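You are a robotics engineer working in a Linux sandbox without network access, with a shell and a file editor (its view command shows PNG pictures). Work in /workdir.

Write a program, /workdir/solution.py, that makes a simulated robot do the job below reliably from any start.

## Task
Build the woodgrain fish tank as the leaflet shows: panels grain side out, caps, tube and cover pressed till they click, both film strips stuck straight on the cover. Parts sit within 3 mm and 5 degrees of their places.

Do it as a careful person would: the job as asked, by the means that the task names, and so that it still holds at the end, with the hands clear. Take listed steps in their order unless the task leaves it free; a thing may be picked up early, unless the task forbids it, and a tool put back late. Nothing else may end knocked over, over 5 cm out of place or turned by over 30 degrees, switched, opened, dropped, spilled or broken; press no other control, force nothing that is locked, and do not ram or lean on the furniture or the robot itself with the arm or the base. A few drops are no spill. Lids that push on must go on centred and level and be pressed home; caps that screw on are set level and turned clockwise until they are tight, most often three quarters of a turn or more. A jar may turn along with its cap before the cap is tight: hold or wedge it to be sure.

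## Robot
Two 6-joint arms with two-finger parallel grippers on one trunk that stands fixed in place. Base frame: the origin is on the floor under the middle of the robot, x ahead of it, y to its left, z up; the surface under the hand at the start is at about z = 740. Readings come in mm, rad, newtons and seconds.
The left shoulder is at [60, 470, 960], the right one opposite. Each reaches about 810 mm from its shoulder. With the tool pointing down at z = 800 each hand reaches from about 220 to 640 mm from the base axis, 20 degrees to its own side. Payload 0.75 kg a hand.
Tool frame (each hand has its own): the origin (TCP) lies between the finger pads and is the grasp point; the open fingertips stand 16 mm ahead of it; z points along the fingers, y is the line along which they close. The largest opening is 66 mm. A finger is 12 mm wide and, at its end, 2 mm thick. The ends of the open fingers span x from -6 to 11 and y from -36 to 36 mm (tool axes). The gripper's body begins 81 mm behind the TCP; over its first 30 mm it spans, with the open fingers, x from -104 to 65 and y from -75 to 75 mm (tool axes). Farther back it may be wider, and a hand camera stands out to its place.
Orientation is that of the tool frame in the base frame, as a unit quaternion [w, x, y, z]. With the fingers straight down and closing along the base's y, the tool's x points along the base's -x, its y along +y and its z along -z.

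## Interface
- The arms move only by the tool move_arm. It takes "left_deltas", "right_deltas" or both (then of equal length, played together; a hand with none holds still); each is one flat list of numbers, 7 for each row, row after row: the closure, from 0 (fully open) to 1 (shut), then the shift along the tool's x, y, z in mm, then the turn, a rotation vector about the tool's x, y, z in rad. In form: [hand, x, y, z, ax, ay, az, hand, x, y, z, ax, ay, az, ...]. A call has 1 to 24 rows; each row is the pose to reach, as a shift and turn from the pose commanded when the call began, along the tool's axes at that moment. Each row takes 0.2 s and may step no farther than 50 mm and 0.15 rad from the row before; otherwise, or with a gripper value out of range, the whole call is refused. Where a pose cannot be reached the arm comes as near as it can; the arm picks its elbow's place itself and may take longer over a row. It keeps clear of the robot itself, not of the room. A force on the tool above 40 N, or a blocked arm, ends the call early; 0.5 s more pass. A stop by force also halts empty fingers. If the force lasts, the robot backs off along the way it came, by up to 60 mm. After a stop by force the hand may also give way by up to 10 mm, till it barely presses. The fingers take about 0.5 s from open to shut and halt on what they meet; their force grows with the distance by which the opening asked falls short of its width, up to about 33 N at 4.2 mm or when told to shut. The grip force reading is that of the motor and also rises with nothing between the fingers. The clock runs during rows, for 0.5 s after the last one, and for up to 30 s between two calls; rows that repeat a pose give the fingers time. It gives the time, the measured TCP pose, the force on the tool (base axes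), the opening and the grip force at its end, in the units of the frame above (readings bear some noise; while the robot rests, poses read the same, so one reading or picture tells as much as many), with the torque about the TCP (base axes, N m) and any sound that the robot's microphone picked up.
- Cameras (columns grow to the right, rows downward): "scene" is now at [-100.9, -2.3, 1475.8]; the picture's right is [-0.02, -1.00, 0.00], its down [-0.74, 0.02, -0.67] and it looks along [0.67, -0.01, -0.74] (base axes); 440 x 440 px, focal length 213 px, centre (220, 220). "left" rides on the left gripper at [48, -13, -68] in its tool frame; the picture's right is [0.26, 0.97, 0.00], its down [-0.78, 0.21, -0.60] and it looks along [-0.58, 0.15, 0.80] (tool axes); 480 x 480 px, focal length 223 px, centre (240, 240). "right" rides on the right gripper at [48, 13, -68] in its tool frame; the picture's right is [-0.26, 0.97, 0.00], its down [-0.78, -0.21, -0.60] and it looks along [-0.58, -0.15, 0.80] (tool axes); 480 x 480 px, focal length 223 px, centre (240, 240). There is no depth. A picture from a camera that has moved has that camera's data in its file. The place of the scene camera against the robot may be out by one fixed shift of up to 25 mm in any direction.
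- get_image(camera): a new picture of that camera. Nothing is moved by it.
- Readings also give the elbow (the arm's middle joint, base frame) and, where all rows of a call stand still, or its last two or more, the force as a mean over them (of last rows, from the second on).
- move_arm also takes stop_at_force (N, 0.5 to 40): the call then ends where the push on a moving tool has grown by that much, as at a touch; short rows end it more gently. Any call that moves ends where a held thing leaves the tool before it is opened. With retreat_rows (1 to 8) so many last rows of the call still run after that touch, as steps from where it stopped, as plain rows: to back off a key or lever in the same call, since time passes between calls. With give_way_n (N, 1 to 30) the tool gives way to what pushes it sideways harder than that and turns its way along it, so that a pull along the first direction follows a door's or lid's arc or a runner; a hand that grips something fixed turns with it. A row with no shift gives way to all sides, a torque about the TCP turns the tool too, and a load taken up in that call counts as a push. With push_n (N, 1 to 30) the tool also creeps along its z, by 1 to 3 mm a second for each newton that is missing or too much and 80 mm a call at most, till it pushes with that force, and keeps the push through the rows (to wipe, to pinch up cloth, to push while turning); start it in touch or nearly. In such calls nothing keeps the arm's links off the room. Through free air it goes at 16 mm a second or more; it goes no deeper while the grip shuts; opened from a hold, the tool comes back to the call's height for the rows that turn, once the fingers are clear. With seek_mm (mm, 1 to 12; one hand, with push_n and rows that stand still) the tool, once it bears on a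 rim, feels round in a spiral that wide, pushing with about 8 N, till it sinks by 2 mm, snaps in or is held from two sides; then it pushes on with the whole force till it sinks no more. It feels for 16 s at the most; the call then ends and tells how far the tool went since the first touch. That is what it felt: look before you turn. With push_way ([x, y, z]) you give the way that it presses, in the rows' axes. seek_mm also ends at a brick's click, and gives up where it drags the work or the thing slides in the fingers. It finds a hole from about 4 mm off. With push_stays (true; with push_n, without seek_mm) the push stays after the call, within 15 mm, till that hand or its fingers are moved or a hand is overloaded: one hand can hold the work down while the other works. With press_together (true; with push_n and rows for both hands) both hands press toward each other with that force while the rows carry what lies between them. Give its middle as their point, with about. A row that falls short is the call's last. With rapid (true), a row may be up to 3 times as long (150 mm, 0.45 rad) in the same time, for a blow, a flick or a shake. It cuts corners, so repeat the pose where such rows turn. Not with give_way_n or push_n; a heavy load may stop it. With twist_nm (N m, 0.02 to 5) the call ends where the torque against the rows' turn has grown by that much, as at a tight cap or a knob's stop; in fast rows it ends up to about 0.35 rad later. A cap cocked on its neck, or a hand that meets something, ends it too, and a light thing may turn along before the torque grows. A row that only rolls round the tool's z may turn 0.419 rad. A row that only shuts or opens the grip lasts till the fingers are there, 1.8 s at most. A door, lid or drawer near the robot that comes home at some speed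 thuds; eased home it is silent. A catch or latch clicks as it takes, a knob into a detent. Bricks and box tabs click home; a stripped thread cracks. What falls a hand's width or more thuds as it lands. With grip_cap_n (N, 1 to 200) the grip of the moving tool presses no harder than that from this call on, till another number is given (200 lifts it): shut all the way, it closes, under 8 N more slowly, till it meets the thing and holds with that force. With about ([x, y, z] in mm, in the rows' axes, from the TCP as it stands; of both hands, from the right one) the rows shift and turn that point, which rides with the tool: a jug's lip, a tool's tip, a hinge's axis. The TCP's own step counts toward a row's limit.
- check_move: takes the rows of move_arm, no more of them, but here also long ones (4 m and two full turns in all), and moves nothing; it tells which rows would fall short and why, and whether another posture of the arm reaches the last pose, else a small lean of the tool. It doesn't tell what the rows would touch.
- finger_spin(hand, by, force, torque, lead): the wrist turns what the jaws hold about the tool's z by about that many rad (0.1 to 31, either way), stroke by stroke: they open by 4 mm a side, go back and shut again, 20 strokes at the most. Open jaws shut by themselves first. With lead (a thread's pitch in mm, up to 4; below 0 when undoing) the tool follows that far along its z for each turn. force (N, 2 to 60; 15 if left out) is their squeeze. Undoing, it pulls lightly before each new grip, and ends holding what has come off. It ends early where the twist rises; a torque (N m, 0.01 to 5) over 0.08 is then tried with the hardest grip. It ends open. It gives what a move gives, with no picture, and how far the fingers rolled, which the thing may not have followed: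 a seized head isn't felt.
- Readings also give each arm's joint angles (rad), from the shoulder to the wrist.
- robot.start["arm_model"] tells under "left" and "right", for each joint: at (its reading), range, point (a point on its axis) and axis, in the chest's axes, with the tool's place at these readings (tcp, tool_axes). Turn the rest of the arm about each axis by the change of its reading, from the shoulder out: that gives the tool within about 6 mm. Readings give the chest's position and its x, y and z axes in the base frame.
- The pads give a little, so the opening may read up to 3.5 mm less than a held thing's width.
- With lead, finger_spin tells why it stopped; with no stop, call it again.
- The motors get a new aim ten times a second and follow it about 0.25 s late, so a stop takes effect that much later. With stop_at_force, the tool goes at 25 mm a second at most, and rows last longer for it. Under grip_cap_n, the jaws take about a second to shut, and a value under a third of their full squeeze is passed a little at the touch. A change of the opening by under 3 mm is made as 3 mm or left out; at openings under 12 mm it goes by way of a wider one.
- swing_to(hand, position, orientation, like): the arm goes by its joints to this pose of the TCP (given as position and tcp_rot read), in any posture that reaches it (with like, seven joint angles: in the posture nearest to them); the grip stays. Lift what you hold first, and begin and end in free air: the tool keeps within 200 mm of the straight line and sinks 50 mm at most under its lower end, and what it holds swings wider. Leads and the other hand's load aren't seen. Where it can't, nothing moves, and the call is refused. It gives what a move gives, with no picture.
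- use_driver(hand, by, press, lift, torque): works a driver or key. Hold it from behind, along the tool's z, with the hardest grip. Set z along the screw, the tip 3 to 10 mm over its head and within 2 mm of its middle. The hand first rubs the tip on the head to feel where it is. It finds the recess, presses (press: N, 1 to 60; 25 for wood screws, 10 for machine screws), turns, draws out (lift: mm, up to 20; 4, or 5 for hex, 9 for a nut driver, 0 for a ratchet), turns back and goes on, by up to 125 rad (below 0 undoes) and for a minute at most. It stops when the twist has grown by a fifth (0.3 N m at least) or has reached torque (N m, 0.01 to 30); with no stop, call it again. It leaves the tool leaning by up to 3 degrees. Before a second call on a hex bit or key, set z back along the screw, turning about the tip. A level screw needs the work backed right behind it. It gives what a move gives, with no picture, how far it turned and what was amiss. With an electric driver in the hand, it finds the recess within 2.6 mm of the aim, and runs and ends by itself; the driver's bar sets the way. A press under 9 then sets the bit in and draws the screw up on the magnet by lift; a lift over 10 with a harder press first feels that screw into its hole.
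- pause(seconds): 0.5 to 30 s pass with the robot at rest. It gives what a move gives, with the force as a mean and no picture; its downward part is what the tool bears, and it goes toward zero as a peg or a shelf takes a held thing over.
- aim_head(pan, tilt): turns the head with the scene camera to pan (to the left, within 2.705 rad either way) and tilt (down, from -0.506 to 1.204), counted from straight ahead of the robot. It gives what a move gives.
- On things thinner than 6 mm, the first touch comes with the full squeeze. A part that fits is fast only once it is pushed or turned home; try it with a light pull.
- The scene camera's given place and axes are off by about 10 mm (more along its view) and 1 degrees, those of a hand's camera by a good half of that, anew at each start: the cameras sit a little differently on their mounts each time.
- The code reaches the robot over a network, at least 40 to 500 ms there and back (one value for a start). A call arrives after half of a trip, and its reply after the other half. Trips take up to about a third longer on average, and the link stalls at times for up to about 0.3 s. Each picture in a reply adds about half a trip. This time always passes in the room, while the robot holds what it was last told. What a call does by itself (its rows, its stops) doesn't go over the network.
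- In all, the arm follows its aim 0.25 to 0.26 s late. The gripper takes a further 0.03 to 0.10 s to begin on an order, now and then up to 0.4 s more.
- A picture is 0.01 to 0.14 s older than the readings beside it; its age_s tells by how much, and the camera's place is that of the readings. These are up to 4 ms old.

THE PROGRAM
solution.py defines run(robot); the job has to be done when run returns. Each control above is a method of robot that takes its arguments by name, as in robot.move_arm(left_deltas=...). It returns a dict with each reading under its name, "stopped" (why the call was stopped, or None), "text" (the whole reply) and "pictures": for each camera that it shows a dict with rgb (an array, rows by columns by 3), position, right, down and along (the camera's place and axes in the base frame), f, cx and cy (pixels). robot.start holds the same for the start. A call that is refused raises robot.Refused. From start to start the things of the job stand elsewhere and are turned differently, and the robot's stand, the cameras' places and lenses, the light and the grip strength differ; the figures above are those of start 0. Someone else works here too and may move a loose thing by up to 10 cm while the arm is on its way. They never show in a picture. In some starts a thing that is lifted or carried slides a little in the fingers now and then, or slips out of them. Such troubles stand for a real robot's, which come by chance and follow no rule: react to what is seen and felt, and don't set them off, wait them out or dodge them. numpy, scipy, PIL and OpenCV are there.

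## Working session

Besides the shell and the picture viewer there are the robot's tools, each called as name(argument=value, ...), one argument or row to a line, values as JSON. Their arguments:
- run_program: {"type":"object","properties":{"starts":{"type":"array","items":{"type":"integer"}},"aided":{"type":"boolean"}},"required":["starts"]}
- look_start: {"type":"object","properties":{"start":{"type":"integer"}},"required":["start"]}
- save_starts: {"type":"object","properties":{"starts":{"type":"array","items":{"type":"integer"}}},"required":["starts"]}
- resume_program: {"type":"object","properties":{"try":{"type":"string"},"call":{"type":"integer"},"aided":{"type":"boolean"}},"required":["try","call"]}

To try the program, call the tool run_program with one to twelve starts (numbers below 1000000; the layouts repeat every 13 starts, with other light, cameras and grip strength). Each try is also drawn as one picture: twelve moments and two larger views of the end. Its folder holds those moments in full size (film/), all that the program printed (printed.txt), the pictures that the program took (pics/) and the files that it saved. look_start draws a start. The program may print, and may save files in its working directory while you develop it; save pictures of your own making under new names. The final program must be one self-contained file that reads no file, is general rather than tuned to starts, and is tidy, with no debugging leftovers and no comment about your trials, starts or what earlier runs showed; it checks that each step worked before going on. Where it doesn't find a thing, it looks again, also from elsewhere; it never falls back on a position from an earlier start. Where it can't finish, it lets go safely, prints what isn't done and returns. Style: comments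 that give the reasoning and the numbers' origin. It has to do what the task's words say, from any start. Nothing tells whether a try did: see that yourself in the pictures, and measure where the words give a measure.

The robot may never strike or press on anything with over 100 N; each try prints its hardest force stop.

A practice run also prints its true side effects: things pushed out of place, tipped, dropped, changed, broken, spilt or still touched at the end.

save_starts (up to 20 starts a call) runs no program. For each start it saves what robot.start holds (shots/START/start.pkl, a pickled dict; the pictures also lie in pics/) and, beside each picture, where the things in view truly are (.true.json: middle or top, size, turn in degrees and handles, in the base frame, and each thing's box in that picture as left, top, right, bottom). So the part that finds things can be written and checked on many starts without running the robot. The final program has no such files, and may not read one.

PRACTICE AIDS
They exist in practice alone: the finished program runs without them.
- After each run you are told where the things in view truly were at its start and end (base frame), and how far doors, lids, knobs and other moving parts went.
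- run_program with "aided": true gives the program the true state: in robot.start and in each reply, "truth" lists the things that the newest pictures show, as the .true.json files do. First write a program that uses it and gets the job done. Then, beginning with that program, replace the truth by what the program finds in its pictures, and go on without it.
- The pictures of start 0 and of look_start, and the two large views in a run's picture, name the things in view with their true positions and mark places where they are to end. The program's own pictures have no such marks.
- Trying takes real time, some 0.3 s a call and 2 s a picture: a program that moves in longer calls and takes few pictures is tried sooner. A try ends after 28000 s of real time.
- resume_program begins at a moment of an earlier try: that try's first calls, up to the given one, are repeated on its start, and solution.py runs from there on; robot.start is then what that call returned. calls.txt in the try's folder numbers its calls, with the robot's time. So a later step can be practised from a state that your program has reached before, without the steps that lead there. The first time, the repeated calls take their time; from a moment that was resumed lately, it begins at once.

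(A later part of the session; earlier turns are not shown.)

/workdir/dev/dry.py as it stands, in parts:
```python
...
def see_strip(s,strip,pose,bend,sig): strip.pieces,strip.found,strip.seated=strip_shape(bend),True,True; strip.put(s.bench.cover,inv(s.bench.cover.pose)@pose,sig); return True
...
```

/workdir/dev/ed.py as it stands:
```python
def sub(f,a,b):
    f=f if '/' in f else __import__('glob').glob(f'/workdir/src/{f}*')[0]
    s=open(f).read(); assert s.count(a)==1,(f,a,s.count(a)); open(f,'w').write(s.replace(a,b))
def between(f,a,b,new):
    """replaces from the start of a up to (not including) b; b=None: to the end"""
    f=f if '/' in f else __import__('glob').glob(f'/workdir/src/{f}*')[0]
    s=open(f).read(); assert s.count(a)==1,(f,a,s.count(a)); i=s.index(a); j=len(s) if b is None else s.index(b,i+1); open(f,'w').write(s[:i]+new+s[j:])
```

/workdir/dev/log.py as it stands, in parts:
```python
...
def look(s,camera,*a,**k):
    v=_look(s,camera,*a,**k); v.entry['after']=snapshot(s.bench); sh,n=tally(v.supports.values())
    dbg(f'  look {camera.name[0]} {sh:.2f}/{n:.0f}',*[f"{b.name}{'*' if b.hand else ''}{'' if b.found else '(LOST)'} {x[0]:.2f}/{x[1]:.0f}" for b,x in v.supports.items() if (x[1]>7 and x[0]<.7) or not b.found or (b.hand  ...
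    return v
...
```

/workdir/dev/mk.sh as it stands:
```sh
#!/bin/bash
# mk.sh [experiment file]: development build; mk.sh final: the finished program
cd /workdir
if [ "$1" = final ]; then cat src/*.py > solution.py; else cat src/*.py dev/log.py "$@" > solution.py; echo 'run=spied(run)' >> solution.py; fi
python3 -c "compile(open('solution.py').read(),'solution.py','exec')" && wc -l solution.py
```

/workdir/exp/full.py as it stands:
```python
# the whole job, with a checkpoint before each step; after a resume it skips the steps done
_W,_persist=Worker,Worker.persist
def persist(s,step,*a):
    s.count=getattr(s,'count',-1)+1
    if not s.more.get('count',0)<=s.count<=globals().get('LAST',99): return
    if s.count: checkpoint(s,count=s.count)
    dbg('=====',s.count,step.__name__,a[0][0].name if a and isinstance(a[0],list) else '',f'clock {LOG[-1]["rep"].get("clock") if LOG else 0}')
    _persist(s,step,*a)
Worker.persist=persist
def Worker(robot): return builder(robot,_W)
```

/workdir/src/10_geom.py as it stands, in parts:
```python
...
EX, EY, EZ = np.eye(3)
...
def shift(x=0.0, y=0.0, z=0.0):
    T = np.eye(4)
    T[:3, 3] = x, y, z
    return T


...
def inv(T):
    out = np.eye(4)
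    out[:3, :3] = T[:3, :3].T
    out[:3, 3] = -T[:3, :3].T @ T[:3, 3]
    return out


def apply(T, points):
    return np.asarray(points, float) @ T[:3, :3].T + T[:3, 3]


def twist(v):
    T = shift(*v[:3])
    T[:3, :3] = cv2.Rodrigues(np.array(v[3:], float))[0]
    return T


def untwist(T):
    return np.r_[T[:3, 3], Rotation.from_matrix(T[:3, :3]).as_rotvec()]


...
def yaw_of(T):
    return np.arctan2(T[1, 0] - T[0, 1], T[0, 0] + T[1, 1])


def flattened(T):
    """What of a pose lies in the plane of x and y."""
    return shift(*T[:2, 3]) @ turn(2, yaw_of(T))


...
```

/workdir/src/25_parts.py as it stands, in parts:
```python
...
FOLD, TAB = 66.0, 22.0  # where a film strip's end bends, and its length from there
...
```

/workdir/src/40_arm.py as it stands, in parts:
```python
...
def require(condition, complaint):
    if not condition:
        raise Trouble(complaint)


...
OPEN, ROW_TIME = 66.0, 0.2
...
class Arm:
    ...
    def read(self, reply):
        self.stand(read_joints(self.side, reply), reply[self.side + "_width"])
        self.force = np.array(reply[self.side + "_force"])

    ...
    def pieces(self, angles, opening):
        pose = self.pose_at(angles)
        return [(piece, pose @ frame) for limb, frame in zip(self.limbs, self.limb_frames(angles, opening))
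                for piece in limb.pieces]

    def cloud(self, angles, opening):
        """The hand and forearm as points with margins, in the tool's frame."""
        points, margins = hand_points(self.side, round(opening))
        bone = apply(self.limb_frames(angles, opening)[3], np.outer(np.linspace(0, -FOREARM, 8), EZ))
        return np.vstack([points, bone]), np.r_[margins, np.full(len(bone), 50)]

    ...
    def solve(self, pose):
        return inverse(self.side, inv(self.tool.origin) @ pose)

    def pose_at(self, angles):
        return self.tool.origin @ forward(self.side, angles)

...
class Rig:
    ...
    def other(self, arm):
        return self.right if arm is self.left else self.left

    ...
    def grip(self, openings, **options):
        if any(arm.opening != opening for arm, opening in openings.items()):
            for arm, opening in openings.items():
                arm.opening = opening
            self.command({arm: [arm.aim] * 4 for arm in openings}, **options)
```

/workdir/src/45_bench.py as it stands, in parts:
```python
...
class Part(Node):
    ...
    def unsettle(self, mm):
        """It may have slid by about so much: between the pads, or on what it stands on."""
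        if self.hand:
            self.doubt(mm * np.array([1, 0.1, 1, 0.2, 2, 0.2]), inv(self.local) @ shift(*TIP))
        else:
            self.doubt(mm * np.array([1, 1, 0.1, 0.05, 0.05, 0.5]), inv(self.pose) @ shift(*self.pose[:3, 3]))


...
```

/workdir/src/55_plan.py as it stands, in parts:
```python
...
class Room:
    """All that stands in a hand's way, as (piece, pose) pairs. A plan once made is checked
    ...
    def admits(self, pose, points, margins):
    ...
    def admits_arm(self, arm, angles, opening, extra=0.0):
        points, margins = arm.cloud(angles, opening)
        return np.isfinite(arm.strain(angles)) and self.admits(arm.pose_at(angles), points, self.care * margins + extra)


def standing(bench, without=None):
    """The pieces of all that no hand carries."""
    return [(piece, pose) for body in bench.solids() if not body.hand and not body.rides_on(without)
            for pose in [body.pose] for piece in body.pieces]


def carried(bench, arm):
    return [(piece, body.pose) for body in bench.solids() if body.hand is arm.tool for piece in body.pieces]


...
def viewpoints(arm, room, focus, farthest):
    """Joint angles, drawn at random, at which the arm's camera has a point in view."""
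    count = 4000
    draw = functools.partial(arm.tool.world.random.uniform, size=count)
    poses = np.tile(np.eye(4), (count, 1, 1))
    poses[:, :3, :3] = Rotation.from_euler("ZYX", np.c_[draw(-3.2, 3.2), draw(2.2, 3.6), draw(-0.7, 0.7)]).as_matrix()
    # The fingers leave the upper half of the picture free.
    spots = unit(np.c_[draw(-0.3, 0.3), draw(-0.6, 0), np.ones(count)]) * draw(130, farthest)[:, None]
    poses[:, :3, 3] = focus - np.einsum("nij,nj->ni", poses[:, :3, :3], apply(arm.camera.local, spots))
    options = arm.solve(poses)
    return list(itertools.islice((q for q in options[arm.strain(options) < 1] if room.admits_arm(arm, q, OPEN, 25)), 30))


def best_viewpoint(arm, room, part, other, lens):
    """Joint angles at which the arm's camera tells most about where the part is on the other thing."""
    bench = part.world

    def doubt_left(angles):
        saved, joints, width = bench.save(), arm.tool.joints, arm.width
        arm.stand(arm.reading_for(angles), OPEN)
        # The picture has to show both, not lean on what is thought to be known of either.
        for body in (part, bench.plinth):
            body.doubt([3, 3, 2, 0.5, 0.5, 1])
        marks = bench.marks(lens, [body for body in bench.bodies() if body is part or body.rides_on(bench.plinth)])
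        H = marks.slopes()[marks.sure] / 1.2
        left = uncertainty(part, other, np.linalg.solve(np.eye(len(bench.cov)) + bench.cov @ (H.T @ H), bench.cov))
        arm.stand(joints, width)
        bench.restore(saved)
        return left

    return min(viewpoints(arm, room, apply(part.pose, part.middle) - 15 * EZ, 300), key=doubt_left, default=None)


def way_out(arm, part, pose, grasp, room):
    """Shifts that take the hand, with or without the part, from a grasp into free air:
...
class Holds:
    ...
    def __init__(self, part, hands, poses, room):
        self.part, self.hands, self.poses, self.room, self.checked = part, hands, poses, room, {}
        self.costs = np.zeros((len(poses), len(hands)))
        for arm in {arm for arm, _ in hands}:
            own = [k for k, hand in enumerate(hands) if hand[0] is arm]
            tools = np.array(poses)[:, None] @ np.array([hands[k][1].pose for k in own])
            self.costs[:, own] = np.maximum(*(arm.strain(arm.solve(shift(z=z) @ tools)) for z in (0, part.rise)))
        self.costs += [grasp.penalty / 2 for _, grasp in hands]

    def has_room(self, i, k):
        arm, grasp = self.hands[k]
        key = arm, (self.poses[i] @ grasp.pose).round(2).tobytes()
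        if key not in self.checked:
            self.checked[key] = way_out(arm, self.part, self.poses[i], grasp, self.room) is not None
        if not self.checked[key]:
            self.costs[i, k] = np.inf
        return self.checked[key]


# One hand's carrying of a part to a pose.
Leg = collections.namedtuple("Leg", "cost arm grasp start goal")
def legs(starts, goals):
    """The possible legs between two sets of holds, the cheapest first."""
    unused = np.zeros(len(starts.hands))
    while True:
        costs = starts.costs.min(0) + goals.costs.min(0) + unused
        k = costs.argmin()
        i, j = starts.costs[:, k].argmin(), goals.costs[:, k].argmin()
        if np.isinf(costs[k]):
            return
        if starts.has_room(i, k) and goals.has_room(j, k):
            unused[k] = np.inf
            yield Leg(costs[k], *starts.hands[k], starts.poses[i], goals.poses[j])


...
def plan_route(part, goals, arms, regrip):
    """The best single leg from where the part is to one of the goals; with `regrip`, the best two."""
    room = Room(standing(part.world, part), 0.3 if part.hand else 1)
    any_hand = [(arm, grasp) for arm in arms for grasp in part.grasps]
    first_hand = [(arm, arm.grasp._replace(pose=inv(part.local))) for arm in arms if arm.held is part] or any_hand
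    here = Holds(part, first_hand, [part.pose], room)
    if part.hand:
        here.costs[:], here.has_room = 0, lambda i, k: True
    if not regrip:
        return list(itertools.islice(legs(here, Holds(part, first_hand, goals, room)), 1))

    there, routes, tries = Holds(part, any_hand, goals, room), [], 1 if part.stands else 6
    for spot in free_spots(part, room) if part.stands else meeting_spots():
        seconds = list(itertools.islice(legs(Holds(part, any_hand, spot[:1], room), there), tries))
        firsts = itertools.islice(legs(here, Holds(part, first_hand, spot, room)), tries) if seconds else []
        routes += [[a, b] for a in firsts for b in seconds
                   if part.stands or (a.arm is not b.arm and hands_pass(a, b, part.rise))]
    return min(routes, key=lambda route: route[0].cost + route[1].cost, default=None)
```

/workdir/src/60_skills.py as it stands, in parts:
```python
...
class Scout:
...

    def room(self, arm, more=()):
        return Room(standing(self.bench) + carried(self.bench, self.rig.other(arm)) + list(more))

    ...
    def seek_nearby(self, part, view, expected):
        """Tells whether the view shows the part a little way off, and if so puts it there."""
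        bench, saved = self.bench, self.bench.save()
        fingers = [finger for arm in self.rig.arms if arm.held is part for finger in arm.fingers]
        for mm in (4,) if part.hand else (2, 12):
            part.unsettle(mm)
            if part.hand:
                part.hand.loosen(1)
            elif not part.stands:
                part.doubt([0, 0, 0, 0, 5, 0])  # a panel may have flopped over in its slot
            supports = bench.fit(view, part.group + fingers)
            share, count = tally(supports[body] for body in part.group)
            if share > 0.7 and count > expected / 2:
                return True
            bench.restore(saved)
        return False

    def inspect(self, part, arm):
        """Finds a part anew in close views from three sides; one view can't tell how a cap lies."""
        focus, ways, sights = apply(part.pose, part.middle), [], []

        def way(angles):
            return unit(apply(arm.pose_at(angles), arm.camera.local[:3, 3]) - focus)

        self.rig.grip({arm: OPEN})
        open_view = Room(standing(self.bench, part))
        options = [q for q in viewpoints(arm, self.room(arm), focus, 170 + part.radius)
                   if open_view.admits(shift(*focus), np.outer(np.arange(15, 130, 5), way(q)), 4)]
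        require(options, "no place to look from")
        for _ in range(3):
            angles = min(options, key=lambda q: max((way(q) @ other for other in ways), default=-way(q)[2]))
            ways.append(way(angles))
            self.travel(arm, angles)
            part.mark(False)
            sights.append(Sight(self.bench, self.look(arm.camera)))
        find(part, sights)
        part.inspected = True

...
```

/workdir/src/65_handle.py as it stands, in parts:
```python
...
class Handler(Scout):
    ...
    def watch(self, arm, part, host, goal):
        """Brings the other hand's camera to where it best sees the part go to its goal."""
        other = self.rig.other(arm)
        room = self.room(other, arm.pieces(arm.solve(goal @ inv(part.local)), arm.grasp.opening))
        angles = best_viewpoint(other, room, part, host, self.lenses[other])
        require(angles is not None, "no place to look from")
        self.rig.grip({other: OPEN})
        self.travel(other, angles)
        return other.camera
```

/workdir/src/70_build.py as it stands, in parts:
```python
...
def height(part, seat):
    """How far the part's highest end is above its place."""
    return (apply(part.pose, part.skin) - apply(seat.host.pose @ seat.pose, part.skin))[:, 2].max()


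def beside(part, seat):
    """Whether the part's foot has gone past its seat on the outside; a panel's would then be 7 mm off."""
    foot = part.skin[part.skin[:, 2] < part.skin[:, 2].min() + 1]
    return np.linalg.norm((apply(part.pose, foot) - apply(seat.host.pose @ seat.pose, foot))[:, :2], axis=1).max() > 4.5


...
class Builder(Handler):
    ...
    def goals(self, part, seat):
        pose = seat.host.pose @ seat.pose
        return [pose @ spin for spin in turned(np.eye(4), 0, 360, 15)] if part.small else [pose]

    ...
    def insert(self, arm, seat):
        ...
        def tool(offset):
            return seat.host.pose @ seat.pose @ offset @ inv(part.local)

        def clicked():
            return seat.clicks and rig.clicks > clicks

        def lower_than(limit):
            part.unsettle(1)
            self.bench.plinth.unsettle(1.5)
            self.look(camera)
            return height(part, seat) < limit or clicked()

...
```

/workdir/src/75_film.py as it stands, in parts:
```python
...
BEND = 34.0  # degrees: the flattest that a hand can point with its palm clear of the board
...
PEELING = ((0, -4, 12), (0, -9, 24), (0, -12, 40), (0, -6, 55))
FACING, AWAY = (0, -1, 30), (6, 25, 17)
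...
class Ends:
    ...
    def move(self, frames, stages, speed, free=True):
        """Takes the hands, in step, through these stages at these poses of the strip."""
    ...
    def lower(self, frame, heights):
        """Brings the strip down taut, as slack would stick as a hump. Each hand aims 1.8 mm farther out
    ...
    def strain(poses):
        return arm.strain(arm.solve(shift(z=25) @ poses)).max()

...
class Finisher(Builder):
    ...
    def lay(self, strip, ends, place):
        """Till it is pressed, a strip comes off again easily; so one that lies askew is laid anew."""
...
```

```bash
cd /workdir && cat > /tmp/e2.py <<'EOF'
exec(open('/workdir/dev/ed.py').read())
sub('70','return height(part, seat) < limit or clicked()','return clicked() or (height(part, seat) < limit and not beside(part, seat))')
sub('60','''            if share > 0.7 and count > expected / 2:
                return True''','''            if share > 0.7 and count > expected / 2:
                part.unsettle(mm / 2)  # one picture may mislead
                return True''')
sub('55','''self.care * margins + extra)

''','''self.care * margins + extra)

    def crowds(self, arm, angles):
        """Whether the palm or the wrist, whose shapes are known only roughly, has under 10 mm to spare."""
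        points, margins = arm.cloud(angles, OPEN)
        return not self.admits(arm.pose_at(angles), points[margins >= 6], margins[margins >= 6] + 10)

''')
between('55','    def has_room(self, i, k):','# One hand\'s carrying','''    def confirm(self, i, k):
        """Looks into the room round a hold. Tells whether its cost stands."""
        (arm, grasp), pose, part = self.hands[k], self.poses[i], self.part
        key = arm, (pose @ grasp.pose).round(2).tobytes()
        if key not in self.extras:
            crowded = not part.small and self.room.crowds(arm, arm.solve(pose @ grasp.pose))
            self.extras[key] = 1.5 * crowded if way_out(arm, part, pose, grasp, self.room) else np.inf
        cost, self.costs[i, k] = self.costs[i, k], self.strains[i, k] + self.extras[key]
        return cost == self.costs[i, k]


''')
sub('55','self.room, self.checked = part','self.room, self.extras = part')
sub('55','''        self.costs = np.zeros((len(poses), len(hands)))
''','''        self.strains = np.tile([grasp.penalty / 2 for _, grasp in hands], (len(poses), 1))
''')
sub('55','self.costs[:, own] = np.maximum','self.strains[:, own] += np.maximum')
sub('55','''        self.costs += [grasp.penalty / 2 for _, grasp in hands]
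''','''        self.costs = self.strains.copy()
''')
sub('55','starts.has_room(i, k) and goals.has_room(j, k)','starts.confirm(i, k) and goals.confirm(j, k)')
sub('55','here.has_room = 0','here.confirm = 0')
sub('55','''    return list(itertools.islice((q for q in options[arm.strain(options) < 1] if room.admits_arm(arm, q, OPEN, 25)), 30))
''','''    return (q for q in options[arm.strain(options) < 1] if room.admits_arm(arm, q, OPEN, 25))
''')
sub('55','''def best_viewpoint(arm, room, part, other, lens):
    """Joint angles at which''','''def best_viewpoint(arm, options, part, other, lens):
    """The joint angles at which''')
sub('55','min(viewpoints(arm, room, apply(part.pose, part.middle) - 15 * EZ, 300), key=doubt_left, default=None)','min(options, key=doubt_left)')
sub('60','''        options = [q for q in viewpoints(arm, self.room(arm), focus, 170 + part.radius)
''','''        options = [q for q in itertools.islice(viewpoints(arm, self.room(arm), focus, 170 + part.radius), 30)
''')
between('65','''        other = self.rig.other(arm)
        room = self.room(other, arm''','''        self.rig.grip({other: OPEN})''','''        other, focus = self.rig.other(arm), apply(part.pose, part.middle) - 15 * EZ
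        limbs = Room(arm.pieces(arm.tool.angles, OPEN) + arm.pieces(arm.solve(goal @ inv(part.local)), OPEN))
        # To keep clear of itself, the robot bends a hand's way aside when the other is within about 45 mm.
        for gap in (50, 25):
            clear = (q for q in viewpoints(other, self.room(other), focus, 300) if limbs.admits_arm(other, q, OPEN, gap))
            options = list(itertools.islice(clear, 30))
            if len(options) > 8:
                break
        require(options, "no place to look from")
        angles = best_viewpoint(other, options, part, host, self.lenses[other])
''')
sub('60','''    def room(self, arm, more=()):
        return Room(standing(self.bench) + carried(self.bench, self.rig.other(arm)) + list(more))''','''    def room(self, arm):
        return Room(standing(self.bench) + carried(self.bench, self.rig.other(arm)))''')
EOF
python3 /tmp/e2.py; grep -n "self.room(\|has_room\|best_viewpoint" src/*.py dev/*.py | cut -c1-160; cat dev/ls.py; python3 dev/ls.py 029
```

```text
src/55_plan.py:104:def best_viewpoint(arm, options, part, other, lens):
src/60_skills.py:35:        path = clear_path(arm, angles, self.room(arm))
src/60_skills.py:99:        options = [q for q in itertools.islice(viewpoints(arm, self.room(arm), focus, 170 + part.radius), 30)
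src/65_handle.py:141:            clear = (q for q in viewpoints(other, self.room(other), focus, 300) if limbs.admits_arm(other, q, OPEN, gap))
src/65_handle.py:146:        angles = best_viewpoint(other, options, part, host, self.lenses[other])
src/75_film.py:190:        way, poses = -unit(strip.pose[:3, 2] + EZ), touches(strip, arm, self.room(arm))
# every lay: hands and strip in the air, hands and strip when laid (x, yaw)
import sys,glob,re,numpy as np
def v(l): return np.array(re.search(r'\] .*?\[([^\]]*)\]',l)[1].split(),float)
for f in sum((sorted(glob.glob(f'/workdir/runs/{a}*/dbg.txt')) for a in sys.argv[1:]),[]):
    M=[]; S=[]; n=0; off=None
    for l in open(f):
        if '] move (0, 0, 1)' in l: off=v(l); n+=1; k=0
        if '] move (0, np' in l: M.append(v(l))
        if '] see_strip' in l and M:
            S.append(v(l))
            if len(M)==6:
                k+=1
                if k==1: print(f[14:25],'top  ' if n==1 else 'slope',f'off {off[0]:4.1f} hands',*[f'{m[0]:4.1f}' for m in M],f'z {M[-1][2]:.1f} | air {S[0][0]:4.1f} z {S[0][2]-M[1][2]:4.1f} laid {S[1][0]:4.1f} | yaw off {off[5]:4.1f} hands {M[1][5]:4.1f} {M[-1][5]:4.1f} air {S[0][5]:4.1f} laid {S[1][5]:4.1f}')
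                M=[]; S=[]
029_start47 top   off -1.0 hands -2.6 -1.8 -1.5 -2.5 -1.6 -0.6 z 1.4 | air -0.8 z  2.0 laid  0.7 | yaw off  0.5 hands  0.3 -0.4 air  0.3 laid  0.6
029_start47 slope off -2.3 hands -0.9  0.9 -1.4 -0.5 -0.9  0.6 z 1.4 | air  2.0 z  2.2 laid  0.7 | yaw off  0.4 hands  0.2  0.1 air -0.2 laid  1.0
029_start49 top   off -0.4 hands -1.3 -2.1 -1.6 -1.8 -1.1 -1.2 z 1.6 | air -2.8 z  2.6 laid -0.6 | yaw off  0.7 hands  0.5  0.3 air  0.3 laid  0.5
029_start49 slope off -1.1 hands  0.1 -1.3 -0.5  0.1 -0.3  0.3 z 1.3 | air -2.3 z  1.5 laid -3.7 | yaw off  0.7 hands  0.5  0.8 air -0.7 laid  0.5
029_start50 top   off  0.5 hands -0.6 -2.1 -1.2 -1.5 -0.8 -0.3 z 1.2 | air -2.8 z  1.1 laid -0.4 | yaw off -0.1 hands -0.1 -0.0 air  1.3 laid  0.2
029_start50 slope off -0.4 hands -1.0 -1.5 -0.0 -0.8  0.4  1.4 z 2.0 | air  1.7 z  0.6 laid  1.1 | yaw off -0.8 hands -0.0  0.2 air -1.0 laid -1.0
029_start52 top   off  0.2 hands -1.7 -1.8 -1.1 -1.3 -1.9 -1.9 z 1.1 | air -1.1 z  2.7 laid -0.8 | yaw off  0.8 hands  0.6  0.6 air  0.4 laid  0.6
029_start52 slope off  0.2 hands  0.2  0.5 -0.2 -0.3 -0.1  1.3 z 1.6 | air  1.0 z  1.5 laid -0.6 | yaw off  0.8 hands  0.7  0.6 air -0.5 laid -0.1
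029_start53 top   off  0.6 hands -1.1 -1.6 -1.4 -1.9 -2.2 -0.8 z 2.2 | air -1.5 z  1.7 laid  1.2 | yaw off  0.1 hands  0.1 -0.2 air  0.4 laid -0.5
029_start53 slope off -0.3 hands -0.7 -1.3 -0.8 -0.5 -1.4 -0.2 z 1.5 | air -2.0 z  0.8 laid -3.0 | yaw off -0.8 hands -0.9 -0.5 air -0.1 laid  0.4
029_start54 top   off -1.5 hands -1.4 -2.6 -1.9 -2.3 -1.6 -1.6 z 1.4 | air -1.1 z  2.0 laid -0.5 | yaw off  0.1 hands  0.2  0.3 air -0.1 laid -0.2
029_start54 slope off  0.2 hands -0.8 -0.3  0.3  0.1 -0.5  0.6 z 0.9 | air  2.9 z  0.4 laid  0.6 | yaw off -0.5 hands -0.2 -0.1 air -0.5 laid -0.2
```

```bash
cd /workdir && cat > /tmp/e3.py <<'EOF'
exec(open('/workdir/dev/ed.py').read())
between('75','    def lay(self, strip, ends, place):','        require(share > 0.3','''    def lay(self, strip, ends, place):
        """Till it is pressed, a strip comes off again; so one that lies askew is laid anew."""
        bench, rig, aim = self.bench, self.rig, place @ ends.offset
        cover, steepness = bench.cover, place[2, 0]
        ends.move(ends.route[1:], PEELING[-1:], 90)
        for last in (False, False, False, True):
            ends.move([cover.pose @ aim], [FACING], 50)
            ends.lower(cover.pose @ aim, (14, 10))
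            self.see_strip(strip, ends.between(), BEND, [3, 0, 2, 0.5, 3, 1.5])
            # Held at a slant, it keeps about half of its sag to the side, and lands a millimetre lower still.
            sag = np.clip((inv(place) @ strip.local)[0, 3], -4, 4)
            ends.lower(cover.pose @ aim @ shift(steepness * (1.5 - 0.75 * sag)), (7, 4.5, 2.5, -1))
            # Only against the black cover does it show well: the table has its colour.
            share = self.see_strip(strip, cover.pose @ place, BEND, [3, 0, 0.3, 0.1, 0.3, 1.5])
            miss = flattened(inv(place) @ strip.local)
            if last or (share > 0.5 and abs(miss[0, 3]) < min(2.4, 3.5 - FOLD * abs(yaw_of(miss)))):
                break
            ends.move([cover.pose @ aim], PEELING[:2], 20, free=False)
            strip.found = False
            for part in (bench.plinth, bench.tank, bench.hood):
                part.unsettle(2)  # the glue drags them along
            for arm in rig.arms:
                self.look(arm.camera)
            if share > 0.5:
                aim = aim @ twist(-untwist(miss) / 2)  # about half of a miss is chance
''')
EOF
python3 /tmp/e3.py; grep -n "FOLD\b" src/25_parts.py | head -3; dev/mk.sh exp/full.py; cat dev/t_dry.py; time timeout 560 python3 dev/t_dry.py 1 2>&1 | tail -30
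```

```text
69:FOLD, TAB = 66.0, 22.0  # where a film strip's end bends, and its length from there
75:    end = apply(shift(y=FOLD) @ turn(0, bend * DEG), list(itertools.product(span(13.5), (0, TAB), (0.2, 0.5))))
76:    return [box(span(13.5), span(FOLD), (0.2, 0.5), "grain"), Piece(end, "grain"), Piece(end * [1, -1, 1], "grain")]
2498 solution.py
exec(open('/workdir/dev/dry.py').read())
if len(sys.argv)<3: Handler.watch=lambda s,a,*x: None
for s in map(int,sys.argv[1].split(',')):
    h=dry(s); b=h.bench; t=time.time()
    try:
        h.persist(h.prepare); EV.append(str(b.plinth.pose[:2,3].round()))
        for name,parts,seat in steps(b): h.persist(h.advance,parts,seat)
        for pl in FILM_PLACES.values(): h.persist(h.lay_film,pl); h.persist(h.press_film,pl)
        EV.append('OK')
    except Trouble: pass
    print(s,*[k for k,_ in itertools.groupby(EV)],f'{time.time()-t:.0f}s',flush=True)
1 slide [524.  12.] panL !limit panL >ho panL capL Pl16 capR Pr24 capR Pl0 capR Pr0 tanL hooR tubR Pl60 covR Pl37 film OK 10s
real	0m11.568s
user	0m11.404s
sys	0m0.154s
```

```bash
cd /workdir && timeout 560 python3 dev/t_dry.py 0,2,3,4,5,6,7,8,9,10,11,12 2>&1 | tail -30; tar czf bak/08.tgz src dev exp
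```

```text
0 slide [461.  14.] panL >ho panL capL Pl8 capR Pr8 capR Pl0 capR Pr0 tanL hooR tubR Pl38 covR Pl30 film OK 12s
2 slide [462.  28.] panL >ho panL capL Pl8 capR Pr16 capL Pl0 capR Pr0 tanL hooR tubR Pl37 covR Pl30 film OK 11s
3 slide [511.  15.] panL >ho panL >ho panL capL Pl16 capR Pr24 capR Pl0 capR Pr0 tanL hooR tubR Pl53 covR Pl38 film OK 14s
<string>:15: RuntimeWarning: invalid value encountered in arccos
4 slide [461.  58.] panL capL Pl8 capR Pr16 capR Plnan capR Pr0 tanL hooR tubR Pl30 covR Pl22 film OK 6s
5 slide [464.  11.] panL >ho panL capL Pl8 capR Pr8 capR >set capL >set capL Pl0 slide capR Pr0 tanL hooR tubR Pl30 covR Pl23 film OK 115s
6 slide [511.  15.] panL >ho panL >ho panL capL Pl16 capR Pr24 capR Pl0 capR Pr0 tanL hooR >set hooR tubR Pl52 covR Pl37 film OK 16s
7 slide [461.  29.] panL !limit panL >ho panL capL Pl8 capR Pr16 capR Pl0 capR Pr0 tanL hooR tubR Pl38 covR Pl30 film OK 12s
8 slide [511.  14.] panL >ho panL capL Pl16 capR Pr24 capR Pl0 capR Pr0 tanL hooR tubR Pl53 covR Pl38 film OK 11s
9 slide [461.  11.] panL >ho panL capL Pl8 capR Pr8 capR Pl0 slide capR Pr0 tanL hooR tubR Pl30 covR Pl23 film OK 14s
10 slide [462.  12.] panL >ho panL capL Pl8 capR Pr8 capR Pl0 capR Pr0 tanL hooR tubR Pl38 covR Pl30 film OK 12s
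11 slide [462.  28.] panL >ho panL capL Pl8 capR Pr16 capR Pl0 capR Pr0 tanL hooR >set hooR tubR Pl37 covR Pl30 film OK 13s
12 slide [511.  17.] panL >ho panL >ho panL capL Pl16 capR Pr24 capR Pl0 capR Pr0 tanL hooR tubR !limit Pl53 covR Pl38 film OK 14s
```

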